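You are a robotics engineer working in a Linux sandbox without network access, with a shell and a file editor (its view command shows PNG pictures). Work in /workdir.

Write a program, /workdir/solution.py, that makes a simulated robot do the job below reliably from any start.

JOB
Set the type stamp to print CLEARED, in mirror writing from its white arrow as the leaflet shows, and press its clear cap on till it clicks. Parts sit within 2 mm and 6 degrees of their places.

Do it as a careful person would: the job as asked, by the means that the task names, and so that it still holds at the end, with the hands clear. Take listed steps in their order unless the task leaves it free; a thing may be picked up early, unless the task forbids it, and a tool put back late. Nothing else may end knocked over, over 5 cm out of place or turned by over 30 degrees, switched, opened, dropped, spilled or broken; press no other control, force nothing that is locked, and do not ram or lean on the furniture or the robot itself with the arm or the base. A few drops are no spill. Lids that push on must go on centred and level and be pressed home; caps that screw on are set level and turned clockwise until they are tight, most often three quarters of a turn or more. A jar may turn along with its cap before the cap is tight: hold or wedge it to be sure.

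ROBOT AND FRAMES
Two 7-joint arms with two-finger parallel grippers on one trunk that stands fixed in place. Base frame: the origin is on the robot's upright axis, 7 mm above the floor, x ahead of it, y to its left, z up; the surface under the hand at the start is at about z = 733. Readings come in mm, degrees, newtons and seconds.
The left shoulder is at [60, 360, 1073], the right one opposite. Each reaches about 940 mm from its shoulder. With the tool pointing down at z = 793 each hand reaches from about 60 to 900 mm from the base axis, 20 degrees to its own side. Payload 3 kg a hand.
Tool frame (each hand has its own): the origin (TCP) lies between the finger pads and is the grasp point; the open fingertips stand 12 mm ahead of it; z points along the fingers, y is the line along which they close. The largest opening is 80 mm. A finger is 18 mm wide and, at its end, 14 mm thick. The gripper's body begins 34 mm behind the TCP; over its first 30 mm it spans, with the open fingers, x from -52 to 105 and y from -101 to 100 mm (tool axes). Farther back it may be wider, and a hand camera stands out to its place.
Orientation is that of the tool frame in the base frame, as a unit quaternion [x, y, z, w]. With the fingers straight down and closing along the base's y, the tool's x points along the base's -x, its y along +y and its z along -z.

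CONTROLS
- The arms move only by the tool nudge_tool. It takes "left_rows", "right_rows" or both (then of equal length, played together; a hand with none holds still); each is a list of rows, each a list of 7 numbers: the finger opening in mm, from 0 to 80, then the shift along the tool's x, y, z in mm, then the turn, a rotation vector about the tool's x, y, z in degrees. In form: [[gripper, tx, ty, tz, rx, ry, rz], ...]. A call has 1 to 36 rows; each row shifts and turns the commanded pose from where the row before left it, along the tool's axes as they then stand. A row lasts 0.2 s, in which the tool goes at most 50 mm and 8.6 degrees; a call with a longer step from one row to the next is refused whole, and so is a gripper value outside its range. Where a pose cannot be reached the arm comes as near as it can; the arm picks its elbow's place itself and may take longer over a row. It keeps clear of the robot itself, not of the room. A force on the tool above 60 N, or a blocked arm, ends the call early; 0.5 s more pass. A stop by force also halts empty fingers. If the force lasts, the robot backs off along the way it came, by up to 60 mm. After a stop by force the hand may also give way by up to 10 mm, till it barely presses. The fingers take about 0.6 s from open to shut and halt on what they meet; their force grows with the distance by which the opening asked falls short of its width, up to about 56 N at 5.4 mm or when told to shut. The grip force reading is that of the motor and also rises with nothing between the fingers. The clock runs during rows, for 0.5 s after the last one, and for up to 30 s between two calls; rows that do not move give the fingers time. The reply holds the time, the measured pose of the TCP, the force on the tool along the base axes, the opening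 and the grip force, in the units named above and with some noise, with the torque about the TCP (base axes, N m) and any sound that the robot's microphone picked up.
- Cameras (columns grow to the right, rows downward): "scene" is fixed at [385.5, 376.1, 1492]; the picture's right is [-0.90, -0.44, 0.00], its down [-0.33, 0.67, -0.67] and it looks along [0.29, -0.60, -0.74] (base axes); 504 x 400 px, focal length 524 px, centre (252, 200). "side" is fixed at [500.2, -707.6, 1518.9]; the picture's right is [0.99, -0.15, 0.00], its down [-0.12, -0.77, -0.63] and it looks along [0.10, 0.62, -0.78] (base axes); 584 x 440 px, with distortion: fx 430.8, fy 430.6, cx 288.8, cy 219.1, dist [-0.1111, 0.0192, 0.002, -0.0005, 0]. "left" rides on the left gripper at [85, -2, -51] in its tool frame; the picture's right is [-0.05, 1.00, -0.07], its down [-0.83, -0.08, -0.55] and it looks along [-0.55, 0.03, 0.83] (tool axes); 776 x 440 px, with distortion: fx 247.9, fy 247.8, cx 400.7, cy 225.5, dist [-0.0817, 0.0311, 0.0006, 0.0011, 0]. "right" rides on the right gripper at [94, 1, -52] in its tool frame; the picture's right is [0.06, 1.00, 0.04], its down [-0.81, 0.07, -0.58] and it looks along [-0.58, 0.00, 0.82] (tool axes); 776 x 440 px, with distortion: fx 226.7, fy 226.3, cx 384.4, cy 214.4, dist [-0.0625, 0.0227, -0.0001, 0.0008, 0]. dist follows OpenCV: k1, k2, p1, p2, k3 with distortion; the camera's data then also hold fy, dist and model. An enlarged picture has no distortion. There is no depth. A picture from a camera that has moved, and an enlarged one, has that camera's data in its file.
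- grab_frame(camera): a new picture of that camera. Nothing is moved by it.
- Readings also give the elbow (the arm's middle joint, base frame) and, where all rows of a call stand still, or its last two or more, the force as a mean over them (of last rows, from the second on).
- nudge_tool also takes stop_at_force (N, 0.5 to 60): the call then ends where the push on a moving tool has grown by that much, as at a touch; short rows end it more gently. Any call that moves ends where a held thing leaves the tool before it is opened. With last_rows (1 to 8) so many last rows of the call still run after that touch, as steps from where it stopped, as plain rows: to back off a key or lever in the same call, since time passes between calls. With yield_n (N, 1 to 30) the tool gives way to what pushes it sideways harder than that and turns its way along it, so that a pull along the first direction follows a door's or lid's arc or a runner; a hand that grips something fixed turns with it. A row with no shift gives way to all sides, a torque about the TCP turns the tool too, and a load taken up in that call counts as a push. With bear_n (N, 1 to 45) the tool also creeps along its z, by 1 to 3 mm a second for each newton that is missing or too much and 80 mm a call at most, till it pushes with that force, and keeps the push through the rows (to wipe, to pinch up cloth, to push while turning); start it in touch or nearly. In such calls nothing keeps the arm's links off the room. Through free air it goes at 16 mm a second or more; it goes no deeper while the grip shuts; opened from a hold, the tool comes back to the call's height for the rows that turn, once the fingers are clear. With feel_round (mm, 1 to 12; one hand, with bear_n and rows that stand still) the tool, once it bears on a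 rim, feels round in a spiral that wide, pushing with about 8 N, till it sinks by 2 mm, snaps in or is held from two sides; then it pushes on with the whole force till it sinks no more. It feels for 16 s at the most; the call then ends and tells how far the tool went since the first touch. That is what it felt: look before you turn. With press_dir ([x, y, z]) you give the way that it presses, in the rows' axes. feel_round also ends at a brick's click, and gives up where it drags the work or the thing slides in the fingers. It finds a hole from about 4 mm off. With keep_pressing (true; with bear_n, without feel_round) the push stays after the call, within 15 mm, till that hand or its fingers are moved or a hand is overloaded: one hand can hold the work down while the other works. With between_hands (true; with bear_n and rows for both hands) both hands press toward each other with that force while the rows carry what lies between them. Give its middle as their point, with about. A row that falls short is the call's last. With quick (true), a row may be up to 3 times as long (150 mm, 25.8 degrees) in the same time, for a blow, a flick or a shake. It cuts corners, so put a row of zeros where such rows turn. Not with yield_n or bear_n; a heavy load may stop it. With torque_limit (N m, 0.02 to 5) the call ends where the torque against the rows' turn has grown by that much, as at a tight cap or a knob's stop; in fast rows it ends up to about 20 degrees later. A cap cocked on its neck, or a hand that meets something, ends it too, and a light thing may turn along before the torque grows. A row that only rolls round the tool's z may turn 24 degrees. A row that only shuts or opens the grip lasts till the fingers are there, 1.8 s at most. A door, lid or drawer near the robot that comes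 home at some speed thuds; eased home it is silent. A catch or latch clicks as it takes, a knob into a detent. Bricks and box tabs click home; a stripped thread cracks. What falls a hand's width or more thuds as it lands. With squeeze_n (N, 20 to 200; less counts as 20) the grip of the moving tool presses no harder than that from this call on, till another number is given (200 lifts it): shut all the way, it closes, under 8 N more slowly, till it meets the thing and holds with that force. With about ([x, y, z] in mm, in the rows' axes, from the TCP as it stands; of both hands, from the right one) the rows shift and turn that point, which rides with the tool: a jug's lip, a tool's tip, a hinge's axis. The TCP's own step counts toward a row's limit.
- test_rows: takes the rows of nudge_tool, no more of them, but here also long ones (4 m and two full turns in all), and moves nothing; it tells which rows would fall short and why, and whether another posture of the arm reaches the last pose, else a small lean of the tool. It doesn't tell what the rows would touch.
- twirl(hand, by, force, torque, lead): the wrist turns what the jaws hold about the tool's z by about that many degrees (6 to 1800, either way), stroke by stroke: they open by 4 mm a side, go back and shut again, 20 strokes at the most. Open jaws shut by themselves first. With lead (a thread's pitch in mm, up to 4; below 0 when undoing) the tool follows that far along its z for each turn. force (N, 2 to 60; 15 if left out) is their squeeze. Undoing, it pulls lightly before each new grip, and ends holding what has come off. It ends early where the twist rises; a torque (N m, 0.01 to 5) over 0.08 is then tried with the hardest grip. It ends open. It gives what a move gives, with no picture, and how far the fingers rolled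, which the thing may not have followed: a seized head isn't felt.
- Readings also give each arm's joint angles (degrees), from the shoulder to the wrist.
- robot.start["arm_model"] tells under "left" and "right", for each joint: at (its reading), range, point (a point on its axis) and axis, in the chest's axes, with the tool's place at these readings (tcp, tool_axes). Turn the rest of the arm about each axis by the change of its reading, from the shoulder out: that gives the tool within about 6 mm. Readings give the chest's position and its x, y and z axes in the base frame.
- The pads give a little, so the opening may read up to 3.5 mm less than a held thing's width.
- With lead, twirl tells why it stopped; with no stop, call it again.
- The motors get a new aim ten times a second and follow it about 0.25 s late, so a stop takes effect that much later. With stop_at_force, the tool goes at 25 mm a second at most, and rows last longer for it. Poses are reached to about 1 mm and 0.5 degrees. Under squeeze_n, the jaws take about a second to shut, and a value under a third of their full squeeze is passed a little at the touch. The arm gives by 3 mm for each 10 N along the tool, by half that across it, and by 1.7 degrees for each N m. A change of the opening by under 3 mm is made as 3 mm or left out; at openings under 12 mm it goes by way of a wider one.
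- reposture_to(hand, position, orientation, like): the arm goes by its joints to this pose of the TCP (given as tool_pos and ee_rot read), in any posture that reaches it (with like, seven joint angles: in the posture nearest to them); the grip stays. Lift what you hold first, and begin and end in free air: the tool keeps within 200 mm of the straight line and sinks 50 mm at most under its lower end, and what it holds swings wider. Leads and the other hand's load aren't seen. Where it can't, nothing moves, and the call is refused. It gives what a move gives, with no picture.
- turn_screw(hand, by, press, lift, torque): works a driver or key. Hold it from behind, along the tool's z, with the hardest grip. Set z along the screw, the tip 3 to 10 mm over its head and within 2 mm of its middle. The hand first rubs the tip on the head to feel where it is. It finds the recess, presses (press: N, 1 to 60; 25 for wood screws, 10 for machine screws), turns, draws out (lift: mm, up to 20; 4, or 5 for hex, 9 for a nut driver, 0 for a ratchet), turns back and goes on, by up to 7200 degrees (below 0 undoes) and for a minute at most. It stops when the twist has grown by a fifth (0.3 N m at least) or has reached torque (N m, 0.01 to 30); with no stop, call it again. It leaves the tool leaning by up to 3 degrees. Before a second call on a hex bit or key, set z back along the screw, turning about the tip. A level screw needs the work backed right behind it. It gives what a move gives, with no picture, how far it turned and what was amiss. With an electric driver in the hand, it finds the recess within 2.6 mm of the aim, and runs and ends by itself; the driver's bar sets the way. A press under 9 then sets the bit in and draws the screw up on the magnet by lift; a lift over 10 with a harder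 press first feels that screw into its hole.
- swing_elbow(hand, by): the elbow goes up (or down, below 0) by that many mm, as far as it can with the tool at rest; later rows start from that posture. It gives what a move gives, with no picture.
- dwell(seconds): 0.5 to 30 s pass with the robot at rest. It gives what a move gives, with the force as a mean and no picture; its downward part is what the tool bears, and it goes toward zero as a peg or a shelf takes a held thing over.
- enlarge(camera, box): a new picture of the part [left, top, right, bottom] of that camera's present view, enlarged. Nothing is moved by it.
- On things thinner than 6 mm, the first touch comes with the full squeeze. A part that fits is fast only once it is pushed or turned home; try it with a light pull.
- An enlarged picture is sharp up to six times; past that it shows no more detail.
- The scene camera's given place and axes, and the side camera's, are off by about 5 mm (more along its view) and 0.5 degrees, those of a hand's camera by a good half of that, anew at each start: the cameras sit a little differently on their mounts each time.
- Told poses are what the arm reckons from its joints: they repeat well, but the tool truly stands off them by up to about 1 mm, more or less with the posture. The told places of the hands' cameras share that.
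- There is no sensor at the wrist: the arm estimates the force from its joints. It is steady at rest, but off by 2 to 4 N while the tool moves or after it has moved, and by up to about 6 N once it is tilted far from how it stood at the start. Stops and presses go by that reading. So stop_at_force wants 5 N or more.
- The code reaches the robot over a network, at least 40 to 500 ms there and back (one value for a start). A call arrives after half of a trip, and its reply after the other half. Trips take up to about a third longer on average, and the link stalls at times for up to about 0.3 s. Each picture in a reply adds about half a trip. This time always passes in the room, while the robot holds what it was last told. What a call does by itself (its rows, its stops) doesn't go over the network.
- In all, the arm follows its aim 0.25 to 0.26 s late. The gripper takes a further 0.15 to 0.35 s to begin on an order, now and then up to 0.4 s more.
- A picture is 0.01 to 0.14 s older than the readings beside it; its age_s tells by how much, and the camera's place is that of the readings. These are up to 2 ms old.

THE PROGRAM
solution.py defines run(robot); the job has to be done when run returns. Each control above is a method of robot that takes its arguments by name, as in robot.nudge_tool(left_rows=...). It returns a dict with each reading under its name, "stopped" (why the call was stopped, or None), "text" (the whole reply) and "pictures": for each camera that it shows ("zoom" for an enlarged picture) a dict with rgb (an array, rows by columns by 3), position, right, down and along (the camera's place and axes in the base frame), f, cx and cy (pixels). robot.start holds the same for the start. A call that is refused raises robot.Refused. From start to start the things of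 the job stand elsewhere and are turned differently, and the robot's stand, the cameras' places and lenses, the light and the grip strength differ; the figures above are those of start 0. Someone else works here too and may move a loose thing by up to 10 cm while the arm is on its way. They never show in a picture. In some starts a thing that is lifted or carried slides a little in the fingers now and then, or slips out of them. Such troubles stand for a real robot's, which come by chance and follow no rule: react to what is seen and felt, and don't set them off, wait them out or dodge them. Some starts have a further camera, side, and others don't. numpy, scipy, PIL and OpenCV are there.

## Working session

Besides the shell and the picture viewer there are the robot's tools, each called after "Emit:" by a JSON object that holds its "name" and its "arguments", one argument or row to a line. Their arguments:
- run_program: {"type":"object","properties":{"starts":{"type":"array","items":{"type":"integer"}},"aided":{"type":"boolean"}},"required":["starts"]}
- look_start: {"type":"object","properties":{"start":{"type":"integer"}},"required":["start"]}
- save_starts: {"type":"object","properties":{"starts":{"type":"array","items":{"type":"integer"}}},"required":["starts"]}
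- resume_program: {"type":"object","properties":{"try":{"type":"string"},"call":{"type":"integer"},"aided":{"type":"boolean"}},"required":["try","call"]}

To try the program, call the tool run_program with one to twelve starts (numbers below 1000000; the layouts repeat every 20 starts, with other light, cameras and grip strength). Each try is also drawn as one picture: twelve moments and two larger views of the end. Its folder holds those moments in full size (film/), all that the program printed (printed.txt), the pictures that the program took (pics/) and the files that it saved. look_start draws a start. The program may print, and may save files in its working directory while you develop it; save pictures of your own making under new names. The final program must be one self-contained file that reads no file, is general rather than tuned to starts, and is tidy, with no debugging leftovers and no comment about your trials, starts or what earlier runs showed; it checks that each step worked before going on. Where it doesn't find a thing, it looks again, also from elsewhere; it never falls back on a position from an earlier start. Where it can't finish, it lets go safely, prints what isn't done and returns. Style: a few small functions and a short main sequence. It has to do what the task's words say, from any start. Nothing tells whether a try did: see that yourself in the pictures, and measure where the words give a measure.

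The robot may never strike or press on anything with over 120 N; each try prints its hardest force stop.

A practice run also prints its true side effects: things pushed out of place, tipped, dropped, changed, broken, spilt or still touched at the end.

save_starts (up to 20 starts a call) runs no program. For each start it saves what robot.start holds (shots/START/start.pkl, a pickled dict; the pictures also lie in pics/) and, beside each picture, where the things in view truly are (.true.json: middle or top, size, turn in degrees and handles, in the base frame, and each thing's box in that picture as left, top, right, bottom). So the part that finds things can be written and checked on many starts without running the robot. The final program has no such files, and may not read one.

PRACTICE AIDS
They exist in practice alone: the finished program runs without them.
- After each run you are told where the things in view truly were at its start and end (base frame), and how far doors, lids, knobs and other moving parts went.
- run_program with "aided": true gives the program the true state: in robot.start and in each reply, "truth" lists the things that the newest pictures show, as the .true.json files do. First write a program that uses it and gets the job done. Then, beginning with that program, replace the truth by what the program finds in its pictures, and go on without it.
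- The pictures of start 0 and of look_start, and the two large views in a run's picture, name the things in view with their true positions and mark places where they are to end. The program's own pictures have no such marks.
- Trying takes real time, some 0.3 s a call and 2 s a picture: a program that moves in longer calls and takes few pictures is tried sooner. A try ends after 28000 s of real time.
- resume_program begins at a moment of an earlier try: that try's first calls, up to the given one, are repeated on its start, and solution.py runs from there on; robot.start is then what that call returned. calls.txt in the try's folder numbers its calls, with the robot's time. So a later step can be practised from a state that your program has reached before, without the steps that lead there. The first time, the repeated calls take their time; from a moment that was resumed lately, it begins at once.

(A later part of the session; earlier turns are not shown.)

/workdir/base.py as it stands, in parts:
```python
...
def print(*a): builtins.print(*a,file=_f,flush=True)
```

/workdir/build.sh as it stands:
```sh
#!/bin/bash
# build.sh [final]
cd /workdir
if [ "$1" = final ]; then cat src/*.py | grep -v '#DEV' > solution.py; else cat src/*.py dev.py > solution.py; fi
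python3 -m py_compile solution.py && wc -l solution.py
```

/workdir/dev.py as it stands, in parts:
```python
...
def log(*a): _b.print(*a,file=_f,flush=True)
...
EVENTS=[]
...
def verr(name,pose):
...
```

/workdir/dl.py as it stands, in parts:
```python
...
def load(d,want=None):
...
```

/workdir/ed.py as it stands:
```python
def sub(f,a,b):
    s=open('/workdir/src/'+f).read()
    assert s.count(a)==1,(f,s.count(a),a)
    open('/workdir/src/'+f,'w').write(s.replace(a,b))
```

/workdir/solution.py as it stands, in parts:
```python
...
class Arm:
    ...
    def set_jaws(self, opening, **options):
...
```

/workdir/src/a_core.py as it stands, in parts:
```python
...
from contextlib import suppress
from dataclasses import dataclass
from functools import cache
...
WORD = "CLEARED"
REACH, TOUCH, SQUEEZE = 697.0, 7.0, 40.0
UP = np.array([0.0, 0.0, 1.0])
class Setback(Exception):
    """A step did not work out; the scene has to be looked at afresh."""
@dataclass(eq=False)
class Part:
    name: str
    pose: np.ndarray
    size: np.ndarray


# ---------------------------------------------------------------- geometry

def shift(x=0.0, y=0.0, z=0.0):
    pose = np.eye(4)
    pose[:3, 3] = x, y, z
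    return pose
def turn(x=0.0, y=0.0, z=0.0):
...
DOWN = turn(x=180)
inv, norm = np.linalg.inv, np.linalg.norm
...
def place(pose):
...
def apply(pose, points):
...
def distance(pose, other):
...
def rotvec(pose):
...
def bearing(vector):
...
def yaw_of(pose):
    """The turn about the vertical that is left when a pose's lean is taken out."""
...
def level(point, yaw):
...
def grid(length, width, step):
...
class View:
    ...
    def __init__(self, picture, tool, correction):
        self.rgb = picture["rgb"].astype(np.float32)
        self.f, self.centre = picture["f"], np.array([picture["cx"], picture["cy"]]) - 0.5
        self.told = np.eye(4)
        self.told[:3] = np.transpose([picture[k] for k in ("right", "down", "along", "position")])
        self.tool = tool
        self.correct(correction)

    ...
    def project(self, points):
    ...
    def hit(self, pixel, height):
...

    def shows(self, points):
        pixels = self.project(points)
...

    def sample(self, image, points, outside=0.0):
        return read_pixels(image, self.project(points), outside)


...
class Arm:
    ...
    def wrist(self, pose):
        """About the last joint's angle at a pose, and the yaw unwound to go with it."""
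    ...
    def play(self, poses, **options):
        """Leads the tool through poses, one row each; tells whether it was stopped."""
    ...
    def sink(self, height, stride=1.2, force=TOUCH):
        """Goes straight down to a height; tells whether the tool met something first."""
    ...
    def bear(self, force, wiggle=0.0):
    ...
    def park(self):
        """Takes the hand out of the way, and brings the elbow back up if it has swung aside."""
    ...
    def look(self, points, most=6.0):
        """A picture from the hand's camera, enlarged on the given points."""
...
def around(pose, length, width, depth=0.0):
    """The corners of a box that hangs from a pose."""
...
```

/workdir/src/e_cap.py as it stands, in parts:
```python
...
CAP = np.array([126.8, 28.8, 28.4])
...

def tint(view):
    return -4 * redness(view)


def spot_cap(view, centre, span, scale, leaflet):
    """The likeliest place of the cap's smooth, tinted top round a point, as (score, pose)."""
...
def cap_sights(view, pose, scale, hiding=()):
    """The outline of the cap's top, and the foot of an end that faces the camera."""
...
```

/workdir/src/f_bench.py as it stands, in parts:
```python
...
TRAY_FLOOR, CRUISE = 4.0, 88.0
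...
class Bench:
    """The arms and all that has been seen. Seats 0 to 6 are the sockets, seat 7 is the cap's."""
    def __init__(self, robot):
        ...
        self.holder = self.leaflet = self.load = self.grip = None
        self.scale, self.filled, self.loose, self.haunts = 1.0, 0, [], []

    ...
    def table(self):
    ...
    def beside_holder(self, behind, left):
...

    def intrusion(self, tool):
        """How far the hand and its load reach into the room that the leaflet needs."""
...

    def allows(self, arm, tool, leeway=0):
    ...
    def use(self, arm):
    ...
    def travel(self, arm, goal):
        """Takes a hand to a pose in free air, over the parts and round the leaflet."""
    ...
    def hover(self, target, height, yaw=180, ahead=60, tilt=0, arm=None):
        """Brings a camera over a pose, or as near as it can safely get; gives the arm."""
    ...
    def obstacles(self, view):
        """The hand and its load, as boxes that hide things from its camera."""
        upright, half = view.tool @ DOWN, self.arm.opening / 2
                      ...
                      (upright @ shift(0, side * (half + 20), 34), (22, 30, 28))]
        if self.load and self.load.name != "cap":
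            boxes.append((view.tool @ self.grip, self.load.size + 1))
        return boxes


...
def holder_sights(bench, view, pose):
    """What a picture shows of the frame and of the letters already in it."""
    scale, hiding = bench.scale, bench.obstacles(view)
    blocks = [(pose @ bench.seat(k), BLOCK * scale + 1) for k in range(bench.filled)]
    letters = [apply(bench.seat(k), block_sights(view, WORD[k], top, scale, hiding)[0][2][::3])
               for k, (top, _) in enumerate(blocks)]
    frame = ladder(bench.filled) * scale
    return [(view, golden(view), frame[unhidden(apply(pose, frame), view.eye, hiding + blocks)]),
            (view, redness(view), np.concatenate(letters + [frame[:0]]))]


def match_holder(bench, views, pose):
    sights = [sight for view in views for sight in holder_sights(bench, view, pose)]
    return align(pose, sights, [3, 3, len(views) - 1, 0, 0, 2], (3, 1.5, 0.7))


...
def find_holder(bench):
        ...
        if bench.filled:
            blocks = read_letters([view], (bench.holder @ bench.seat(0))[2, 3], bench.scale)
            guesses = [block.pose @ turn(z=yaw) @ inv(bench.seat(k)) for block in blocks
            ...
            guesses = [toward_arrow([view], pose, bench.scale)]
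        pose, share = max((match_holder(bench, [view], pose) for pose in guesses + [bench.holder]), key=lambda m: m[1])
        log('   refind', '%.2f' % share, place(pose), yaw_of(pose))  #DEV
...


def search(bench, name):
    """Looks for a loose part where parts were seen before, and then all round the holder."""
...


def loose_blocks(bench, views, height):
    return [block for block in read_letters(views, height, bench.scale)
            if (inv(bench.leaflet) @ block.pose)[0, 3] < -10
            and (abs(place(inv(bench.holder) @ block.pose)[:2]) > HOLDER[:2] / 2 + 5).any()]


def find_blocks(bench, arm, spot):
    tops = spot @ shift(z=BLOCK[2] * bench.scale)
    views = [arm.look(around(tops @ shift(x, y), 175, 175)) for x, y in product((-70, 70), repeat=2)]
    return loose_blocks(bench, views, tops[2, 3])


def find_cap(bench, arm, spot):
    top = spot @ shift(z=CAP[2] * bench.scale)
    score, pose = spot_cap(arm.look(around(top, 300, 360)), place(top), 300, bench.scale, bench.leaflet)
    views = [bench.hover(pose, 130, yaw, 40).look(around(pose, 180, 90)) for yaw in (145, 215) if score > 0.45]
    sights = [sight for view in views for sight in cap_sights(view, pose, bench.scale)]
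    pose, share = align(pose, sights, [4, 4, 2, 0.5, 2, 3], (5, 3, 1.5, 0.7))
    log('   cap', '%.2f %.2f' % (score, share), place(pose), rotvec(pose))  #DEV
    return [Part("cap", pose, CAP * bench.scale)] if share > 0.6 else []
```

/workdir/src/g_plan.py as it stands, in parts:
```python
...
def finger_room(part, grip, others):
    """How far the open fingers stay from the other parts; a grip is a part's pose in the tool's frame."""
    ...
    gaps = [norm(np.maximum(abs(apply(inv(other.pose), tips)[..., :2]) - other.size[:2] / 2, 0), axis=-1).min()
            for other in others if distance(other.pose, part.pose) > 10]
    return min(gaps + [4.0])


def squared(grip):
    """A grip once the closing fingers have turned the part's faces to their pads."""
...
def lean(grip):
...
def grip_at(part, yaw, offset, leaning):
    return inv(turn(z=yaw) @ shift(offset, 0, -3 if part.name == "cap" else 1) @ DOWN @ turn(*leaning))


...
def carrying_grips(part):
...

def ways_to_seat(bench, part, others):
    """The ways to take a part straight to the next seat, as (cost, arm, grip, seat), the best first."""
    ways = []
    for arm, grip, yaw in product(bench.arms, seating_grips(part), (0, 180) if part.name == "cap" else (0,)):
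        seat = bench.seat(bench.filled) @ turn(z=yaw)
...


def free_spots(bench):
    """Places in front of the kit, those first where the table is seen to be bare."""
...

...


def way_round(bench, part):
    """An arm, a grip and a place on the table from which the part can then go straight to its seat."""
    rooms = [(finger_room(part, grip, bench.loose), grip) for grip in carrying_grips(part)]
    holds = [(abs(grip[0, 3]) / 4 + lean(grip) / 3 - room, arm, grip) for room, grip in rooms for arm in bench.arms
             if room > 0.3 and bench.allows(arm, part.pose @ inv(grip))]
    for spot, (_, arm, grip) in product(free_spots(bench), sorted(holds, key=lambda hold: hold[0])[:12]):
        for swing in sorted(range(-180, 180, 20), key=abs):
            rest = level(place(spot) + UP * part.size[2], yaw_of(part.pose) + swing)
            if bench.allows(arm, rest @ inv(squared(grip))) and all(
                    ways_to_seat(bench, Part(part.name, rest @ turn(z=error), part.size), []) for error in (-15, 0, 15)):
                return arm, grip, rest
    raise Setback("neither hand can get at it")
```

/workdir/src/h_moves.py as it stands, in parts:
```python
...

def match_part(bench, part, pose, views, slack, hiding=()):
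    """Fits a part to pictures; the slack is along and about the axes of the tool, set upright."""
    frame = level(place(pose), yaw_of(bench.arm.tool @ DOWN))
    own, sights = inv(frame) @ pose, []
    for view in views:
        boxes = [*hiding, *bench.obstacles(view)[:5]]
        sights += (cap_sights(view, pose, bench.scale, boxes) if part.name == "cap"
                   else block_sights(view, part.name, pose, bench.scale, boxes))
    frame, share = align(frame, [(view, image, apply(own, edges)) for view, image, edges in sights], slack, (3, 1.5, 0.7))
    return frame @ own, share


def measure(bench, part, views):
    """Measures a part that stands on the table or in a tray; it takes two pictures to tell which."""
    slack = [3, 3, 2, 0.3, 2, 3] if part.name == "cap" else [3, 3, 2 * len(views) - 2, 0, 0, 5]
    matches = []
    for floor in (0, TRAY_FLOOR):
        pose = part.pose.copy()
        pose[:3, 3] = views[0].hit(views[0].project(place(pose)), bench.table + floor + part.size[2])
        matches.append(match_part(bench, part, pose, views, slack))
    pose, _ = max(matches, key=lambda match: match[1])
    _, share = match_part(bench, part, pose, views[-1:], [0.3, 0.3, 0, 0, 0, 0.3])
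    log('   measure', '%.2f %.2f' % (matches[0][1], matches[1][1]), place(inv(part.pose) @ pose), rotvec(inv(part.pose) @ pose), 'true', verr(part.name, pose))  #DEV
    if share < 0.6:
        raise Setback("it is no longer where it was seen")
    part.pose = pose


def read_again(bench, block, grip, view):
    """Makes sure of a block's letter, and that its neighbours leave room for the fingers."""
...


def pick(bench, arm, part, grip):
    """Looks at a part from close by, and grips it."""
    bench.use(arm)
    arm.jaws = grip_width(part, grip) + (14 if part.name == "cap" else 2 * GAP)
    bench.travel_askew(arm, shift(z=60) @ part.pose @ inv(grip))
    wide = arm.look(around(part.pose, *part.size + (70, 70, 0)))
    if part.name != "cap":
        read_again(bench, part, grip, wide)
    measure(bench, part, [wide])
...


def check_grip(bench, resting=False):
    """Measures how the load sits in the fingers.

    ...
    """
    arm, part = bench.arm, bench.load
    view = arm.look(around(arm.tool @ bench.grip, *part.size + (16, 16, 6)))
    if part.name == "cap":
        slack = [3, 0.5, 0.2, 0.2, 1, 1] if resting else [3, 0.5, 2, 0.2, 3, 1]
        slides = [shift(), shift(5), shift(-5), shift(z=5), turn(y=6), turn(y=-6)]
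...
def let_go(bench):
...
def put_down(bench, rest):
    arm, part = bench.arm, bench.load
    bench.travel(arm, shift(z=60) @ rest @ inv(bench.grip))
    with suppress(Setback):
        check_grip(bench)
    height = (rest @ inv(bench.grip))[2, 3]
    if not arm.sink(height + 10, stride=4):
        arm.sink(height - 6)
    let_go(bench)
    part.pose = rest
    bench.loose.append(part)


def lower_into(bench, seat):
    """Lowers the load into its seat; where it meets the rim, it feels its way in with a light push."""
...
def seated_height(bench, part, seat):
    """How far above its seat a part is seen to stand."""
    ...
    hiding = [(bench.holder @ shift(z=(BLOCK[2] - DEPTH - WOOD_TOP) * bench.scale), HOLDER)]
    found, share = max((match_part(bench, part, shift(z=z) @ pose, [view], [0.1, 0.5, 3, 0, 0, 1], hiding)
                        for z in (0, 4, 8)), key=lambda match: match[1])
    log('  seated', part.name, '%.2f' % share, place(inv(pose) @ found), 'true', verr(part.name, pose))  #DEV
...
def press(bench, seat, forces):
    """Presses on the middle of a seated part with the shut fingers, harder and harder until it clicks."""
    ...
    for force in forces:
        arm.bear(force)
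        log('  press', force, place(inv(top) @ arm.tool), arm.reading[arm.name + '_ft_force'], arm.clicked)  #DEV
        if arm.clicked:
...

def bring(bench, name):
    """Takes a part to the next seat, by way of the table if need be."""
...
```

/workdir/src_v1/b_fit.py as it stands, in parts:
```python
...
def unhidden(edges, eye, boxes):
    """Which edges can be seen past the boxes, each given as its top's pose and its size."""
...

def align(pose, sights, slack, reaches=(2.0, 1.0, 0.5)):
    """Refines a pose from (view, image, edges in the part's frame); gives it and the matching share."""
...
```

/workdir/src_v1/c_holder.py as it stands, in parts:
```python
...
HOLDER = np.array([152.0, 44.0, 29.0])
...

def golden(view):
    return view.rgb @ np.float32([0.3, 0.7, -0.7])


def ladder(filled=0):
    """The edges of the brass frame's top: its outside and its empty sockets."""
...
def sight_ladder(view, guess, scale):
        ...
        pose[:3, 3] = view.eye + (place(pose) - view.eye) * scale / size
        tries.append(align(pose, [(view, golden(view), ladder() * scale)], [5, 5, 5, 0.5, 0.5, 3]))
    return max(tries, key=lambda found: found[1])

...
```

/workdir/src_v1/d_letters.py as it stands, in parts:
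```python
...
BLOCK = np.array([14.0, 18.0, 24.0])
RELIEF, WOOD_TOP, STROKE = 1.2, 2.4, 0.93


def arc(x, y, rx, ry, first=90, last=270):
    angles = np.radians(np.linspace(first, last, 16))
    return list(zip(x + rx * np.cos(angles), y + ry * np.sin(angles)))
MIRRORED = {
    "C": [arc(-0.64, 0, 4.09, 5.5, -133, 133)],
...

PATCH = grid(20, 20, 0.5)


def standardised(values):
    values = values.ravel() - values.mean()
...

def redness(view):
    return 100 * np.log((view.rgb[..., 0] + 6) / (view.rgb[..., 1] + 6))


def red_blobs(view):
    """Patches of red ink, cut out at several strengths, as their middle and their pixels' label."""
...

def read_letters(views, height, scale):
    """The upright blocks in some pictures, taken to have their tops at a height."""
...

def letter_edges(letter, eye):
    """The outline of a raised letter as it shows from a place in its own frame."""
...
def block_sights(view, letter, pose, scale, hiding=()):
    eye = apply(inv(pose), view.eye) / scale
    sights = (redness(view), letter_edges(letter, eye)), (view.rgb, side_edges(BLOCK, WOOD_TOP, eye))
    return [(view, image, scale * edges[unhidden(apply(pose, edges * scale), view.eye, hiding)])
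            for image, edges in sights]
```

```bash
cd /workdir && rm -rf src_v2 && cp -r src src_v2 && python3 - <<'E'
from ed import sub
import re
# ---- core
sub('a_core.py','''class Part:
    name: str
    pose: np.ndarray
    size: np.ndarray
''','''class Part:
    """A box. For a fallen block it is the level box round it, and `face` is the block's pose in that box."""
    name: str
    pose: np.ndarray
    size: np.ndarray
    face: np.ndarray = None

    @property
    def fallen(self):
        return self.face is not None
''')
sub('a_core.py','from dataclasses import dataclass','from dataclasses import dataclass, replace')
# ---- letters
s=open('src/d_letters.py').read()
a=s.index('def read_letters');b=s.index('def letter_edges')
s=s[:a]+'''def readings(views, height, scale, leans):
    """All red patches, taken to be at a height, read on planes of these leans; the best reading first."""
    found = []
    for view in views:
        for middle, extent, labels, label in red_blobs(view):
            spot = shift(*view.hit(middle, height - RELIEF / 2))
            if 6 < extent * apply(view.inverse, place(spot))[2] / view.f < 26 and view.shows(around(spot, 17, 17)):
                ink = np.float32(labels == label)
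                found += [read_face(view, ink, spot @ lean, scale) for lean in leans if view.faces(spot @ lean)]
    return sorted(found, key=lambda reading: -reading[0])


def read_letters(views, height, scale):
    """The upright blocks in some pictures, taken to have their tops at a height."""
    blocks = []
    for score, letter, pose in readings(views, height, scale, [turn()]):
        if score > 0.85 and all(distance(pose, other.pose) > 11 for other in blocks):
            blocks.append(Part(letter, pose, BLOCK * scale))
    return blocks


def boxed(letter, face, scale):
    """A fallen block, in a box whose x axis points the way that the letter faces."""
    across = face[:3, abs(face[2, :2]).argmin()]
    frame = level(place(face), bearing(across) + np.copysign(90, np.cross(across, face[:3, 2])[2]))
    corners = apply(inv(frame), around(face, *BLOCK * scale))
    low, high = corners.min(0), corners.max(0)
    pose = frame @ shift(*(low + high)[:2] / 2, high[2])
    return Part(letter, pose, high - low, inv(pose) @ face)


'''+s[b:]
open('src/d_letters.py','w').write(s)
sub('d_letters.py','''    sights = (redness(view), letter_edges(letter, eye)), (view.rgb, side_edges(BLOCK, WOOD_TOP, eye))
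    return [(view, image, scale * edges[unhidden(apply(pose, edges * scale), view.eye, hiding)])
            for image, edges in sights]''','''    ink = letter_edges(letter, eye)[:None if view.faces(pose) else 0]
    return [(view, image, scale * edges[unhidden(apply(pose, edges * scale), view.eye, hiding)])
            for image, edges in ((view.red, ink), (view.rgb, side_edges(BLOCK, WOOD_TOP, eye)))]''')
sub('d_letters.py','''def redness(view):
    return 100 * np.log((view.rgb[..., 0] + 6) / (view.rgb[..., 1] + 6))


''','')
sub('c_holder.py','''def golden(view):
    return view.rgb @ np.float32([0.3, 0.7, -0.7])


''','')
sub('a_core.py','''        self.rgb = picture["rgb"].astype(np.float32)
''','''        self.rgb = picture["rgb"].astype(np.float32)
        self.red = 100 * np.log((self.rgb[..., 0] + 6) / (self.rgb[..., 1] + 6))
        self.gold = self.rgb @ np.float32([0.3, 0.7, -0.7])
        self.tint = -4 * self.red
''')
sub('e_cap.py','''def tint(view):
    return -4 * redness(view)


''','')
sub('a_core.py','''    def sample(self, image''','''    def faces(self, plane):
        eye = apply(inv(plane), self.eye)
        return eye[2] > 0.25 * norm(eye)

    def sample(self, image''')
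for f in ('c_holder','d_letters','e_cap','f_bench'):
    s=open(f'src/{f}.py').read()
    s=s.replace('redness(view)','view.red').replace('golden(view)','view.gold').replace('tint(view)','view.tint')
    open(f'src/{f}.py','w').write(s)
# ---- bench
sub('f_bench.py','''self.scale, self.filled, self.loose, self.haunts = 1.0, 0, [], []''','''self.scale, self.filled, self.setbacks, self.loose, self.haunts = 1.0, 0, 0, [], []''')
sub('f_bench.py','''    def intrusion(self, tool):''','''    def neighbours(self, part=None):
        """All else that is known to stand about: loose parts, set letters and the holder's body and frame."""
        body = Part("body", self.holder @ shift(z=-DEPTH * self.scale), (HOLDER - UP * DEPTH) * self.scale)
        frame = Part("frame", self.holder, np.append(FRAME, DEPTH) * self.scale)
        letters = [Part(WORD[k], self.holder @ self.seat(k), BLOCK * self.scale) for k in range(self.filled)]
        return [other for other in self.loose if other is not part] + letters + [body, frame]

    def intrusion(self, tool):''')
sub('f_bench.py','[3, 3, len(views) - 1, 0, 0, 2]','[3, 3, 1, 0, 0, 2]')
s=open('src/f_bench.py').read()
a=s.index('def search(')
s=s[:a]+'''def loose_blocks(bench, views, height):
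    return [block for block in read_letters(views, height, bench.scale)
            if (inv(bench.leaflet) @ block.pose)[0, 3] < -10
            and (abs(place(inv(bench.holder) @ block.pose)[:2]) > HOLDER[:2] / 2 + 5).any()]


def find_blocks(bench, spot):
    """The blocks that stand upright round a spot."""
    tops = spot @ shift(z=BLOCK[2] * bench.scale)
    arm = bench.hover(spot, 200, ahead=0)
    views = [arm.look(around(tops @ shift(x, y), 175, 175)) for x, y in product((-70, 70), repeat=2)]
    return loose_blocks(bench, views, tops[2, 3])


def find_fallen(bench, spot):
    """Looks at a spot from all sides for the next letter's block, which may lie any way up on anything."""
    arm = bench.hover(spot, 130, ahead=70)
    views = [bench.hover(spot, 130, 180 + bearing(place(spot) - arm.shoulder) + arm.side * angle, 70, arm=arm)
             .look(around(spot @ shift(z=20), 170, 170)) for angle in (105, 35, -35, -105, -175)]
    return spot_fallen(bench, WORD[bench.filled], views)


def spot_fallen(bench, letter, views):
    def match(pose, views):
        sights = [sight for view in views
                  for sight in block_sights(view, letter, pose, bench.scale, hiding + bench.obstacles(view))]
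        return align(pose, sights, [12, 12, 12, 8, 8, 8], (3, 1.5, 0.7))

    def unknown(pose, view):
        return (inv(bench.leaflet) @ pose)[0, 3] < -10 and all(
            norm(view.hit(view.project(place(pose)), other.pose[2, 3]) - place(other.pose)) > 6
            for other in bench.neighbours() if other.name in MIRRORED)

    hiding, guesses = [], []
    for view in views:
        poses = [pose for score, name, pose in readings([view], bench.table + 22, bench.scale, LEANS)
                 if score > 0.7 and name == letter and unknown(pose, view)]
        guesses += [(view, *match(pose, [view])) for pose in poses[:25]]
    hiding += [(other.pose @ shift(z=-1), other.size - 2) for other in bench.neighbours()]
    for view, guess, _ in sorted(guesses, key=lambda guess: -guess[2])[:6]:
        pose, share = max((match(view.slide(guess, bench.table + height), views) for height in range(6, 60, 4)),
                          key=lambda found: found[1])
        pose, share = match(pose, views)
        log('   fallen %.2f %.2f' % (_, share), place(pose) - UP * bench.table, pose[:3, 2])  #DEV
        if share > 0.6 and unknown(pose, view):
            return [boxed(letter, pose, bench.scale)]
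    return []


def find_cap(bench, spot):
    """The cap, if it is near a spot; it may lie on something, or lean on it."""
    top = spot @ shift(z=CAP[2] * bench.scale)
    wide = bench.hover(spot, 200, ahead=0).look(around(top, 300, 360))
    score, guess = max((spot_cap(wide, place(top) + lift * UP, 300, bench.scale, bench.leaflet)
                        for lift in (0, 18, 38)[:1 + 2 * bool(bench.haunts)]), key=lambda hit: hit[0])
    views = [bench.hover(guess, 130, yaw, 40).look(around(guess, 180, 90)) for yaw in (145, 215) if score > 0.4]
    best, most = [], 0.6
    for pitch, lift in product((0, -8, 8, -18, 18, -28, 28), range(0, 44, 7)):
        pose = wide.slide(guess, top[2, 3] + lift) @ turn(y=pitch)
        sights = [sight for view in views for sight in cap_sights(view, pose, bench.scale)]
        pose, share = align(pose, sights, [4, 4, 2, 0.5, 2, 3], (5, 3, 1.5, 0.7))
        if share > most:
            log('   cap', '%.2f %.2f' % (score, share), pitch, lift, place(pose), rotvec(pose))  #DEV
            best, most = [Part("cap", pose, CAP * bench.scale)], share
        if share > 0.8:
            break
    return best


def locate(bench, name):
    """The loose parts of a name; missing ones are sought where they were last, then all round the holder."""
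    def known():
        return [part for part in bench.loose if part.name == name]

    side, finders = (-1, [find_cap]) if name == "cap" else (1, [find_blocks, find_fallen])
    round_holder = [bench.beside_holder(behind, side * left) for behind in (0, -170) for left in (190, 0, 380, -190)]
    for finder, spot in [*product(finders, bench.haunts), *product(finders, round_holder)]:
        if len(known()) < max(1, WORD[bench.filled:].count(name)):
            found = finder(bench, shift(*place(spot)[:2], bench.table + TRAY_FLOOR))
            log('   search', name, finder.__name__, place(spot), ''.join(part.name for part in found))  #DEV
            bench.loose = found + [part for part in bench.loose
                                   if all(distance(part.pose, other.pose) > 12 for other in found)]
    if not known():
        raise Setback("it was not found")
    return known()
'''
open('src/f_bench.py','w').write(s)
sub('a_core.py','''    def shows(self, points):''','''    def slide(self, pose, height):
        """A pose moved along the line of sight to a height."""
        return shift(*self.hit(self.project(place(pose)), height) - place(pose)) @ pose

    def shows(self, points):''')
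sub('f_bench.py','''norm(view.hit(view.project(place(pose)), other.pose[2, 3]) - place(other.pose)) > 6''','''distance(view.slide(pose, other.pose[2, 3]), other.pose) > 6''')
sub('d_letters.py','''PATCH = grid(20, 20, 0.5)


''','')
sub('d_letters.py','''RELIEF, WOOD_TOP, STROKE = 1.2, 2.4, 0.93
''','''RELIEF, WOOD_TOP, STROKE = 1.2, 2.4, 0.93
PATCH = grid(20, 20, 0.5)
LEANS = [turn(z=yaw) @ turn(y=tilt) for tilt, step in ((0, 360), (25, 45), (50, 24), (70, 20), (90, 10))
         for yaw in range(0, 360, step)]
''')
# ---- plan
sub('g_plan.py','''            for other in others if distance(other.pose, part.pose) > 10]''','''            for other in others if other.pose[2, 3] > tips[..., 2].min() - 12]''')
sub('g_plan.py','''    return inv(turn(z=yaw) @ shift(offset, 0, -3 if part.name == "cap" else 1) @ DOWN @ turn(*leaning))''','''    height = -3 if part.name == "cap" else max(1, 17 - part.size[2])
    return inv(turn(z=yaw) @ shift(offset, 0, height) @ DOWN @ turn(*leaning))''')
sub('g_plan.py','def ways_to_seat(bench, part, others):','def ways_to_seat(bench, part):')
sub('g_plan.py','''    ways = []
    for arm, grip, yaw''','''    ways, others = [], bench.neighbours(part)
    for arm, grip, yaw''')
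s=open('src/g_plan.py').read()
a=s.index('def way_round(')
s=s[:a]+'''def way_round(bench, part):
    """An arm, a grip and a place on the table from which the part can then be seated or stood up."""
    def cost(grip, room):
        askew = 1 - abs((grip @ part.face)[1, :3]).max() if part.fallen else 0
        return abs(grip[0, 3]) / 4 + lean(grip) / 3 + 50 * askew - abs(grip[1, 1 - bench.setbacks % 2]) - room

    ways_on = ways_to_stand if part.fallen else ways_to_seat
    rooms = [(grip, finger_room(part, grip, bench.neighbours(part))) for grip in carrying_grips(part)]
    holds = [(cost(grip, room), arm, grip) for grip, room in rooms for arm in bench.arms
             if room > 0.3 and bench.allows(arm, part.pose @ inv(grip))]
    for spot, (_, arm, grip) in product(free_spots(bench), sorted(holds, key=lambda hold: hold[0])[:12]):
        for swing in sorted(range(-180, 180, 20), key=abs):
            rest = level(place(spot) + UP * part.size[2], yaw_of(part.pose) + swing)
            if bench.allows(arm, rest @ inv(squared(grip))) and all(
                    ways_on(bench, replace(part, pose=rest @ turn(z=error))) for error in (-15, 0, 15)):
                return arm, grip, rest
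    raise Setback("neither hand can get at it")
'''
s=s.replace('''def free_spots(bench):''','''def ways_to_stand(bench, block):
    """The ways to raise a block that lies in the open so far that it drops onto its foot."""
    grip = grip_at(block, 0, 8, (0, -22, 0))
    tool = block.pose @ inv(grip)
    rest = block.pose @ shift(30) @ turn(y=-72)
    rest[2, 3] += bench.table - around(rest, *block.size)[:, 2].min()
    in_the_open = abs(block.face[2, 2]) < 0.2 and (inv(bench.beside_holder(0, 0)) @ block.pose)[0, 3] < -150
    return [(0, arm, grip, rest) for arm in bench.arms if in_the_open and abs(arm.wrist(tool)[0]) < 40
            and bench.allows(arm, tool) and bench.allows(arm, rest @ inv(grip))]


def free_spots(bench):''')
open('src/g_plan.py','w').write(s)
# ---- moves
s=open('src/h_moves.py').read()
a=s.index('def match_part');b=s.index('def read_again')
s=s[:a]+'''def match_part(bench, part, pose, views, slack, hiding=()):
    """Fits a part to pictures; the slack is along and about its level axes, or the tool's if it is held."""
    frame = level(place(pose), yaw_of(bench.arm.tool @ DOWN if bench.load else pose))
    face, sights = pose @ part.face if part.fallen else pose, []
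    for view in views:
        boxes = [*hiding, *bench.obstacles(view)]
        sights += (cap_sights(view, face, bench.scale, boxes) if part.name == "cap"
                   else block_sights(view, part.name, face, bench.scale, boxes))
    sights = [(view, image, apply(inv(frame) @ face, edges)) for view, image, edges in sights]
    moved, share = align(frame, sights, slack)
    return moved @ inv(frame) @ pose, share


def measure(bench, part, views):
    """Measures a part at rest. It takes two pictures to tell whether it is in a tray or on the table."""
    slack = [3, 3, 2, 0.3, 2, 3] if part.name == "cap" else [3, 3, 2 * len(views) - 2, 0, 0, 5]
    hiding = [(other.pose @ shift(z=-1), other.size) for other in bench.neighbours(part)]
    pose, _ = best_of(match_part(bench, part, views[0].slide(part.pose, part.pose[2, 3] - lower), views, slack, hiding)
                      for lower in (0, TRAY_FLOOR)[:len(views)])
    _, share = match_part(bench, part, pose, views[-1:], [0.5, 0.5, 0.5, 0, 0, 0.5], hiding)
    log('   measure', '%.2f' % share, place(inv(part.pose) @ pose), rotvec(inv(part.pose) @ pose), 'true', verr(part.name, pose))  #DEV
    if share < 0.55:
        raise Setback("it is no longer where it was seen")
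    part.pose = pose


'''+s[b:]
a=s.index('def bring(')
s=s[:a]+'''def make_ready(bench, name):
    """A part and a way to the next seat; if need be, the part is first moved to the table or stood up."""
    def effort(part):
        return -99 if part.fallen else min([way[0] for way in ways_to_seat(bench, part)], default=99)

    for _ in range(6):
        part = min(locate(bench, name), key=effort)
        bench.haunts = [part.pose]
        ways = ways_to_stand(bench, part) if part.fallen else ways_to_seat(bench, part)
        if ways and not part.fallen:
            return part, *ways[0][1:]
        arm, grip, rest = ways[0][1:] if ways else way_round(bench, part)
        log(' relay', name, arm.name, 'lean %.0f' % lean(grip), place(rest), yaw_of(rest), 'call', len(PROXY.calls)); EVENTS.append(('stand ' if ways else 'fetch ' if part.fallen else 'relay ') + name)  #DEV
        pick(bench, arm, part, grip)
        put_down(bench, rest)
    raise Setback("neither hand can get at it")


def bring(bench, name):
    """Takes a part to the next seat and leaves it there."""
    part, arm, grip, seat = make_ready(bench, name)
    log(' direct', name, arm.name, '%.0f lean %.0f' % (grip[0, 0], lean(grip)), 'call', len(PROXY.calls))  #DEV
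    pick(bench, arm, part, grip)
    arm.clicked = False
    lower_into(bench, seat)
    let_go(bench)
    return part, seat


def set_letter(bench):
    block, seat = bring(bench, WORD[bench.filled])
    if seated_height(bench, block, seat) > 1.2:
        press(bench, seat, [12])
        if seated_height(bench, block, seat) > 1.8:
            raise Setback("it does not go down into its socket")
    bench.filled += 1


def put_cap_on(bench):
    cap, seat = bring(bench, "cap")
    if seated_height(bench, cap, seat) > 5.5:
        raise Setback("it rests on the frame")
    return cap, seat


def press_cap_home(bench, cap, seat):
    press(bench, seat, [15, 25, 35, 45, 52])
    if seated_height(bench, cap, seat) > 3 or not bench.arm.clicked:
        raise Setback("it did not click")


def recover(bench):
    """Frees the hand after a setback and forgets what may have moved."""
    arm = bench.arm
    bench.haunts = [arm.tool] + [spot for spot in bench.haunts if distance(spot, arm.tool) > 40]
    bench.loose, bench.setbacks = [], bench.setbacks + 1
    arm.play([arm.aim] * 5)
    if bench.load and arm.opening > 8:
        spot = arm.tool
        with suppress(Setback):
            spot = free_spots(bench)[0]
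        yaw = yaw_of(arm.tool @ bench.grip)
        put_down(bench, level([*place(spot)[:2], bench.table + bench.load.size[2]], yaw))
    bench.load = None


def achieve(bench, step, *arguments):
    """Does a step, and starts it afresh after each setback, a few times at the most."""
    bench.haunts, bench.setbacks = [], 0
    while True:
        try:
            return step(bench, *arguments)
        except (Setback, bench.arm.robot.Refused):
            log('SETBACK', step.__name__, _sys.exc_info()[1], 'call', len(PROXY.calls)); EVENTS.append(f'{step.__name__} {bench.filled}: {_sys.exc_info()[1]} @{len(PROXY.calls)}')  #DEV
            recover(bench)
            if bench.setbacks == 5:
                raise


def run(robot):
    bench = Bench(robot)
    try:
        for arm in bench.arms:
            achieve(bench, take_bearings, arm)
        for _ in WORD:
            achieve(bench, set_letter)
        cap, seat = achieve(bench, put_cap_on)
        achieve(bench, press_cap_home, cap, seat)
    except (Setback, robot.Refused) as trouble:
        undone = [f"letter {letter}" for letter in WORD[bench.filled:]] + ["the cap"]
        print(f"Not done: {', '.join(undone)}. Gave up at {undone[0]}: {trouble}.")
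    bench.arm.park()
'''
open('src/h_moves.py','w').write(s)
sub('b_fit.py','reaches=(2.0, 1.0, 0.5)','reaches=(3.0, 1.5, 0.7)')
sub('c_holder.py','[5, 5, 5, 0.5, 0.5, 3]))','[5, 5, 5, 0.5, 0.5, 3], (2, 1, 0.5)))')
sub('c_holder.py','max(tries, key=lambda found: found[1])','best_of(tries)')
open('src/b_fit.py','a').write('''

def best_of(matches):
    return max(matches, key=lambda match: match[1])
''')
sub('f_bench.py','[3, 3, 1, 0, 0, 2], (3, 1.5, 0.7))','[3, 3, 1, 0, 0, 2])')
sub('f_bench.py','[12, 12, 12, 8, 8, 8], (3, 1.5, 0.7))','[12, 12, 12, 8, 8, 8])')
sub('f_bench.py','''max((match_holder(bench, [view], pose) for pose in guesses + [bench.holder]), key=lambda m: m[1])''','best_of(match_holder(bench, [view], pose) for pose in guesses + [bench.holder])')
sub('f_bench.py','''        pose, share = max((match(view.slide(guess, bench.table + height), views) for height in range(6, 60, 4)),
                          key=lambda found: found[1])
''','''        pose, share = best_of(match(view.slide(guess, bench.table + height), views) for height in range(6, 60, 4))
''')
sub('f_bench.py','''        if self.load and self.load.name != "cap":
            boxes.append((view.tool @ self.grip, self.load.size + 1))
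''','')
sub('f_bench.py','The hand and its load, as boxes','The hand, as boxes')
sub('f_bench.py','''    scale, hiding = bench.scale, bench.obstacles(view)
''','''    scale, hiding = bench.scale, bench.obstacles(view)
    if bench.load and bench.load.name != "cap":
        hiding.append((view.tool @ bench.grip, bench.load.size + 1))
''')
sub('h_moves.py','''    bench.use(arm)
    arm.jaws = grip''','''    bench.use(arm)
    if arm.swivel > 50:
        arm.park()
    arm.jaws = grip''')
sub('h_moves.py','''    if part.name != "cap":
        read_again''','''    if part.name != "cap" and not part.fallen:
        read_again''')
sub('h_moves.py','''    arm, part = bench.arm, bench.load
    view = arm.look(around(arm.tool @ bench.grip''','''    arm, part = bench.arm, bench.load
    if part.fallen:
        return
    view = arm.look(around(arm.tool @ bench.grip''')
sub('h_moves.py','''    bench.travel(arm, shift(z=60) @ rest @ inv(bench.grip))
    with suppress(Setback):
        check_grip(bench)
''','''    bench.travel(arm, shift(z=60) @ rest @ inv(bench.grip))
    with suppress(Setback):
        check_grip(bench)
    bench.haunts = [rest]
''')
sub('h_moves.py','''    part.pose = rest
    bench.loose.append(part)
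''','''    if not part.fallen:
        bench.loose.append(replace(part, pose=rest))
''')
sub('h_moves.py','''        spot = arm.tool
        with suppress(Setback):
            spot = free_spots(bench)[0]
        yaw = yaw_of(arm.tool @ bench.grip)
        put_down(bench, level([*place(spot)[:2], bench.table + bench.load.size[2]], yaw))
''','''        try:
            spot = free_spots(bench)[0]
            put_down(bench, level(place(spot) + UP * bench.load.size[2], yaw_of(arm.tool @ bench.grip)))
        except Setback:
            arm.sink(bench.table + 15)
            let_go(bench)
''')
sub('h_moves.py','''    found, share = max((match_part(bench, part, shift(z=z) @ pose, [view], [0.1, 0.5, 3, 0, 0, 1], hiding)
                        for z in (0, 4, 8)), key=lambda match: match[1])''','''    found, share = best_of(match_part(bench, part, shift(z=z) @ pose, [view], [0.1, 0.5, 3, 0, 0, 1], hiding)
                           for z in (0, 4, 8))''')
sub('h_moves.py','''        arm.bear(force)
''','''        if force <= HARDEST_BEAR:
            arm.bear(force)
        else:
            arm.sink(top[2, 3] - 10, force=force)
''')
sub('a_core.py','REACH, TOUCH, SQUEEZE = 697.0, 7.0, 40.0','REACH, TOUCH, SQUEEZE, HARDEST_BEAR = 697.0, 7.0, 40.0, 45.0')
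E
./build.sh
python3 calls.py 017_start59 296 306 | cut -c1-220
```

```text
1310 solution.py
296 achieve>put_cap_on>press>line_up>play r 1 0.0 [-0.3, -0.1, 1.0, -0.1, -0.2, 0.1] {} 469.7 [681.8, -40.3, 808.5] F [1.3, 2.0, 0.9] op 0.0  []
297 achieve>put_cap_on>press>line_up>play r 1 0.0 [-0.1, 0.5, 1.0, -0.1, -0.2, 0.1] {} 470.6 [682.7, -40.1, 807.1] F [0.8, -0.1, 1.0] op 0.0  []
298 achieve>put_cap_on>press>sink>go>play r 20 0.0 [0.1, 0.0, 22.5, -0.0, -0.0, -0.0] {'stop_at_force': 7.0} 474.7 [683.9, -39.8, 792.5] F [0.5, -0.9, -0.4] op 0.0 row 17 (right hand): the force on the tool changed by as
299 achieve>put_cap_on>press>bear>play r 15 0.0 [-0.0, 0.0, 0.0, 0.0, -0.0, 0.0] {'bear_n': 15, 'press_dir': [0.006195663035874889, -0.0012591186169681225, 0.999980013990207]} 478.3 [684.4, -39.3, 792.1] F [-1.1, -2.4, 1
300 achieve>put_cap_on>press>bear>play r 15 0.0 [-0.0, 0.0, 0.0, 0.0, -0.0, 0.0] {'bear_n': 25, 'press_dir': [0.006195663035874889, -0.0012591186169681225, 0.999980013990207]} 482.0 [685.9, -38.1, 791.9] F [0.6, -2.2, 22
301 achieve>put_cap_on>press>bear>play r 15 0.0 [0.0, 0.0, 0.0, -0.0, 0.0, -0.0] {'bear_n': 35, 'press_dir': [0.005409937137209957, -0.014647000102922712, 0.9998780915532439]} 485.7 [686.7, -37.6, 790.9] F [-5.6, -3.9, 3
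302 achieve>put_cap_on>press>rise>go>play r 8 0.0 [-0.3, 0.9, -60.0, -0.0, -0.0, 0.0] {} 487.9 [683.8, -39.6, 828.8] F [1.2, -0.4, -0.5] op 0.0  []
303 achieve>put_cap_on>press>set_jaws>play r 1 50.0 [0.0, 0.0, 0.0, 0.0, 0.0, 0.0] {} 489.4 [683.1, -38.9, 829.2] F [1.2, 0.8, 0.7] op 49.9  []
304 enlarge achieve>put_cap_on>seated_height>track_holder>look
305 enlarge achieve>put_cap_on>seated_height>look
306 park>go>play r 15 50.0 [44.4, -470.8, -190.5, -0.4, 0.4, -59.7] {} 493.6 [377.9, -429.4, 1019.3] F [0.9, 0.8, -1.5] op 49.9  []
```

```bash
cd /workdir && python3 - <<'E'
from ed import sub
sub('h_moves.py','press(bench, seat, [15, 25, 35, 45, 52])','press(bench, seat, [52] if bench.setbacks else [15, 25, 35, 45])')
E
cat > drop.py <<'E'

# practice harness: lets the load fall on purpose to exercise the recovery
_lower_into=lower_into;_dropped=set();_rng=None
def lower_into(bench,seat):
    global _rng
    _rng=_rng or np.random.default_rng(int(abs(bench.holder[0,3])*1000)%100000)
    arm=bench.arm
    if bench.filled in DROPS and bench.filled not in _dropped:
        _dropped.add(bench.filled)
        goal=bench.holder@shift(z=45)@seat@inv(bench.grip);t=_rng.choice([0.05,0.3,0.55,0.8,1,1])
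        goal[:2,3]=t*place(goal)[:2]+(1-t)*place(arm.tool)[:2]
        if bench.load.name=='cap':
            bench.travel(arm,goal@turn(z=_rng.choice([0,30,-40,70])*(abs(arm.wrist(goal)[0]+45)<80)))
        else: bench.travel(arm,goal@turn(_rng.uniform(-15,15),_rng.uniform(10,35)))
        arm.set_jaws(arm.opening+6);arm.set_jaws(0)
        n='stamp cap' if bench.load.name=='cap' else f'letter {bench.load.name.lower()} block'
        arm.look(around(arm.tool@shift(z=70),300,300))
        log('DROP',n,t,[(x['centre'],x['yaw'],x['tilt']) for x in PROXY.truth or [] if x['name']==n],'table %.0f'%bench.table)
        raise Setback('test drop')
    return _lower_into(bench,seat)
_bring=bring
def bring(bench,name):
    if bench.filled>max(DROPS): raise KeyError('end of test')
    return _bring(bench,name)
E
./build.sh; (echo "DROPS={0,1}"; cat drop.py) >> solution.py
```

```text
1310 solution.py
```

Emit:
{"name": "run_program", "arguments": {
  "starts": [0,5,12,19],
  "aided": true
}}

```text
start 0: the program ran to its end; ended at 1405 s after 751 calls; force stops 0; side effects: none; picture: runs/018_start0/film.png
truly, at the start (base frame, mm): stamp holder middle [625.0, -169.0, 747.0], turned -52.0 degrees; letter c block middle [577.0, 9.0, 749.0], turned 25.0 degrees; letter l block middle [628.0, 7.0, 749.0], turned -6.0 degrees; letter e block middle [631.0, 64.0, 749.0], turned -95.0 degrees; letter a block middle [658.0, 0.0, 749.0], turned -22.0 degrees; letter r block middle [597.0, 35.0, 749.0], turned 57.0 degrees; letter e block middle [702.0, 97.0, 749.0], turned 8.0 degrees; letter d block middle [599.0, 87.0, 749.0], turned 178.0 degrees; stamp cap middle [571.0, -408.0, 751.0], turned -72.0 degrees; cap tray middle [595.0, -407.0, 738.0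], turned -68.0 degrees; type stamp leaflet middle [828.0, -319.0, 866.0], turned -96.0 degrees; letter p block middle [648.0, 89.0, 749.0], turned -102.0 degrees; type tray middle [636.0, 43.0, 739.0], turned -105.0 degrees; letter b block middle [683.0, 30.0, 749.0], turned -108.0 degrees
truly, at the end (base frame, mm): stamp holder middle [625.0, -169.0, 747.0], turned -52.0 degrees; letter c block middle [456.0, -150.0, 742.0], turned 95.0 degrees; letter l block middle [628.0, 7.0, 749.0], turned -6.0 degrees; letter e block middle [631.0, 64.0, 749.0], turned -95.0 degrees; letter a block middle [658.0, 0.0, 749.0], turned -22.0 degrees; letter r block middle [597.0, 35.0, 749.0], turned 57.0 degrees; letter e block middle [702.0, 97.0, 749.0], turned 8.0 degrees; letter d block middle [599.0, 87.0, 749.0], turned 178.0 degrees; stamp cap middle [571.0, -408.0, 751.0], turned -72.0 degrees; cap tray middle [595.0, -407.0, 738.0], turned -68.0 degrees
Not done: letter C, letter L, letter E, letter A, letter R, letter E, letter D, the cap. Gave up at letter C: it was not found.
set_letter 0: test drop @55; fetch C; set_letter 0: it is no longer where it was seen @151; fetch C; set_letter 0: it was not found @396; set_letter 0: it was not found @572; set_letter 0: it was not found @748

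start 5: the program ran to its end; ended at 1901 s after 848 calls; force stops 0; side effects: none; picture: runs/018_start5/film.png
truly, at the start (base frame, mm): stamp holder middle [681.0, -110.0, 748.0], turned 165.0 degrees; letter c block middle [638.0, 122.0, 749.0], turned 146.0 degrees; letter l block middle [757.0, 127.0, 749.0], turned -131.0 degrees; letter e block middle [677.0, 136.0, 749.0], turned 80.0 degrees; letter a block middle [698.0, 47.0, 749.0], turned -161.0 degrees; letter r block middle [633.0, 90.0, 749.0], turned 74.0 degrees; letter e block middle [739.0, 32.0, 749.0], turned -16.0 degrees; letter d block middle [691.0, 88.0, 749.0], turned 28.0 degrees; stamp cap middle [700.0, -319.0, 751.0], turned -130.0 degrees; letter p block middle [714.0, 148.0, 749.0], turned -102.0 degrees; type tray middle [703.0, 104.0, 738.0], turned -105.0 degrees; letter b block middle [747.0, 92.0, 749.0], turned -108.0 degrees; cap tray middle [685.0, -323.0, 738.0], turned -127.0 degrees; type stamp leaflet middle [931.0, -133.0, 866.0], turned -91.0 degrees
truly, at the end (base frame, mm): stamp holder middle [681.0, -110.0, 748.0], turned 165.0 degrees; letter c block middle [511.0, -108.0, 740.0], turned -139.0 degrees; letter l block middle [757.0, 127.0, 749.0], turned -131.0 degrees; letter e block middle [677.0, 136.0, 749.0], turned 80.0 degrees; letter a block middle [698.0, 47.0, 749.0], turned -161.0 degrees; letter r block middle [633.0, 90.0, 749.0], turned 74.0 degrees; letter e block middle [739.0, 32.0, 749.0], turned -16.0 degrees; letter d block middle [690.0, 88.0, 749.0], turned 28.0 degrees; stamp cap middle [700.0, -319.0, 751.0], turned -130.0 degrees; cap tray middle [685.0, -323.0, 738.0], turned -127.0 degrees
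Not done: letter C, letter L, letter E, letter A, letter R, letter E, letter D, the cap. Gave up at letter C: it is no longer where it was seen.
relay C; set_letter 0: test drop @73; set_letter 0: it was not found @230; fetch C; stand C; set_letter 0: it is no longer where it was seen @515; stand C; set_letter 0: it is no longer where it was seen @680; stand C; set_letter 0: it is no longer where it was seen @845

start 12: the program ran to its end; ended at 783 s after 473 calls; force stops 0; side effects: none; picture: runs/018_start12/film.png
truly, at the start (base frame, mm): stamp holder middle [660.0, 70.0, 761.0], turned -57.0 degrees; letter c block middle [568.0, 245.0, 763.0], turned 60.0 degrees; letter l block middle [659.0, 242.0, 763.0], turned -10.0 degrees; letter e block middle [649.0, 302.0, 763.0], turned -13.0 degrees; letter a block middle [628.0, 244.0, 763.0], turned 69.0 degrees; letter r block middle [705.0, 323.0, 763.0], turned 152.0 degrees; letter e block middle [590.0, 299.0, 763.0], turned -146.0 degrees; letter d block middle [594.0, 350.0, 763.0], turned 41.0 degrees; stamp cap middle [742.0, -140.0, 765.0], turned -60.0 degrees; letter p block middle [648.0, 343.0, 763.0], turned -102.0 degrees; letter b block middle [681.0, 287.0, 763.0], turned -108.0 degrees; type tray middle [637.0, 298.0, 753.0], turned -105.0 degrees; cap tray middle [730.0, -151.0, 753.0], turned -74.0 degrees; type stamp leaflet middle [906.0, 155.0, 880.0], turned -87.0 degrees
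truly, at the end (base frame, mm): stamp holder middle [660.0, 70.0, 761.0], turned -57.0 degrees; letter c block middle [686.0, 29.0, 778.0], turned -57.0 degrees; letter l block middle [650.0, 250.0, 758.0], turned 17.0 degrees; letter e block middle [649.0, 302.0, 763.0], turned -13.0 degrees; letter a block middle [625.0, 244.0, 763.0], turned 70.0 degrees; letter r block middle [705.0, 323.0, 763.0], turned 152.0 degrees; letter e block middle [590.0, 299.0, 763.0], turned -146.0 degrees; letter d block middle [594.0, 350.0, 763.0], turned 41.0 degrees; stamp cap middle [742.0, -140.0, 765.0], turned -60.0 degrees; letter p block middle [648.0, 343.0, 763.0], turned -102.0 degrees; type tray middle [637.0, 298.0, 753.0], turned -105.0 degrees; letter b block middle [681.0, 287.0, 763.0], turned -108.0 degrees
Not done: letter L, letter E, letter A, letter R, letter E, letter D, the cap. Gave up at letter L: neither hand can get at it.
set_letter 0: test drop @54; set_letter 0: neither hand can get at it @78; fetch C; set_letter 0: it was not found @274; set_letter 0: it is no longer where it was seen @284; stand C; set_letter 1: test drop @368; set_letter 1: neither hand can get at it @387; set_letter 1: neither hand can get at it @422; set_letter 1: neither hand can get at it @446; set_letter 1: neither hand can get at it @470

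start 19: the program ran to its end; ended at 1199 s after 652 calls; force stops 0; side effects: none; picture: runs/018_start19/film.png
truly, at the start (base frame, mm): stamp holder middle [677.0, -40.0, 745.0], turned -62.0 degrees; letter c block middle [629.0, 160.0, 746.0], turned -10.0 degrees; letter l block middle [630.0, 104.0, 746.0], turned 18.0 degrees; letter e block middle [608.0, 220.0, 746.0], turned -6.0 degrees; letter a block middle [683.0, 124.0, 746.0], turned 167.0 degrees; letter r block middle [745.0, 141.0, 746.0], turned 111.0 degrees; letter e block middle [688.0, 176.0, 746.0], turned -104.0 degrees; letter d block middle [732.0, 213.0, 746.0], turned -140.0 degrees; stamp cap middle [666.0, -290.0, 748.0], turned 93.0 degrees; cap tray middle [682.0, -284.0, 735.0], turned -93.0 degrees; letter p block middle [668.0, 208.0, 746.0], turned -77.0 degrees; type tray middle [677.0, 158.0, 735.0], turned -80.0 degrees; letter b block middle [727.0, 167.0, 746.0], turned -83.0 degrees
truly, at the end (base frame, mm): stamp holder middle [677.0, -41.0, 745.0], turned -62.0 degrees; letter c block middle [701.0, -85.0, 762.0], turned -62.0 degrees; letter l block middle [759.0, -48.0, 737.0], turned 89.0 degrees; letter e block middle [608.0, 220.0, 746.0], turned -6.0 degrees; letter a block middle [683.0, 124.0, 746.0], turned 167.0 degrees; letter r block middle [745.0, 141.0, 746.0], turned 111.0 degrees; letter e block middle [688.0, 176.0, 746.0], turned -104.0 degrees; letter d block middle [732.0, 213.0, 746.0], turned -140.0 degrees; stamp cap middle [666.0, -290.0, 748.0], turned 93.0 degrees; cap tray middle [682.0, -284.0, 735.0], turned -93.0 degrees
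Not done: letter L, letter E, letter A, letter R, letter E, letter D, the cap. Gave up at letter L: neither hand can get at it.
set_letter 0: test drop @51; fetch C; set_letter 0: the fingers met something @186; fetch C; stand C; set_letter 1: test drop @531; set_letter 1: neither hand can get at it @555; set_letter 1: neither hand can get at it @579; set_letter 1: neither hand can get at it @614; set_letter 1: neither hand can get at it @649
```

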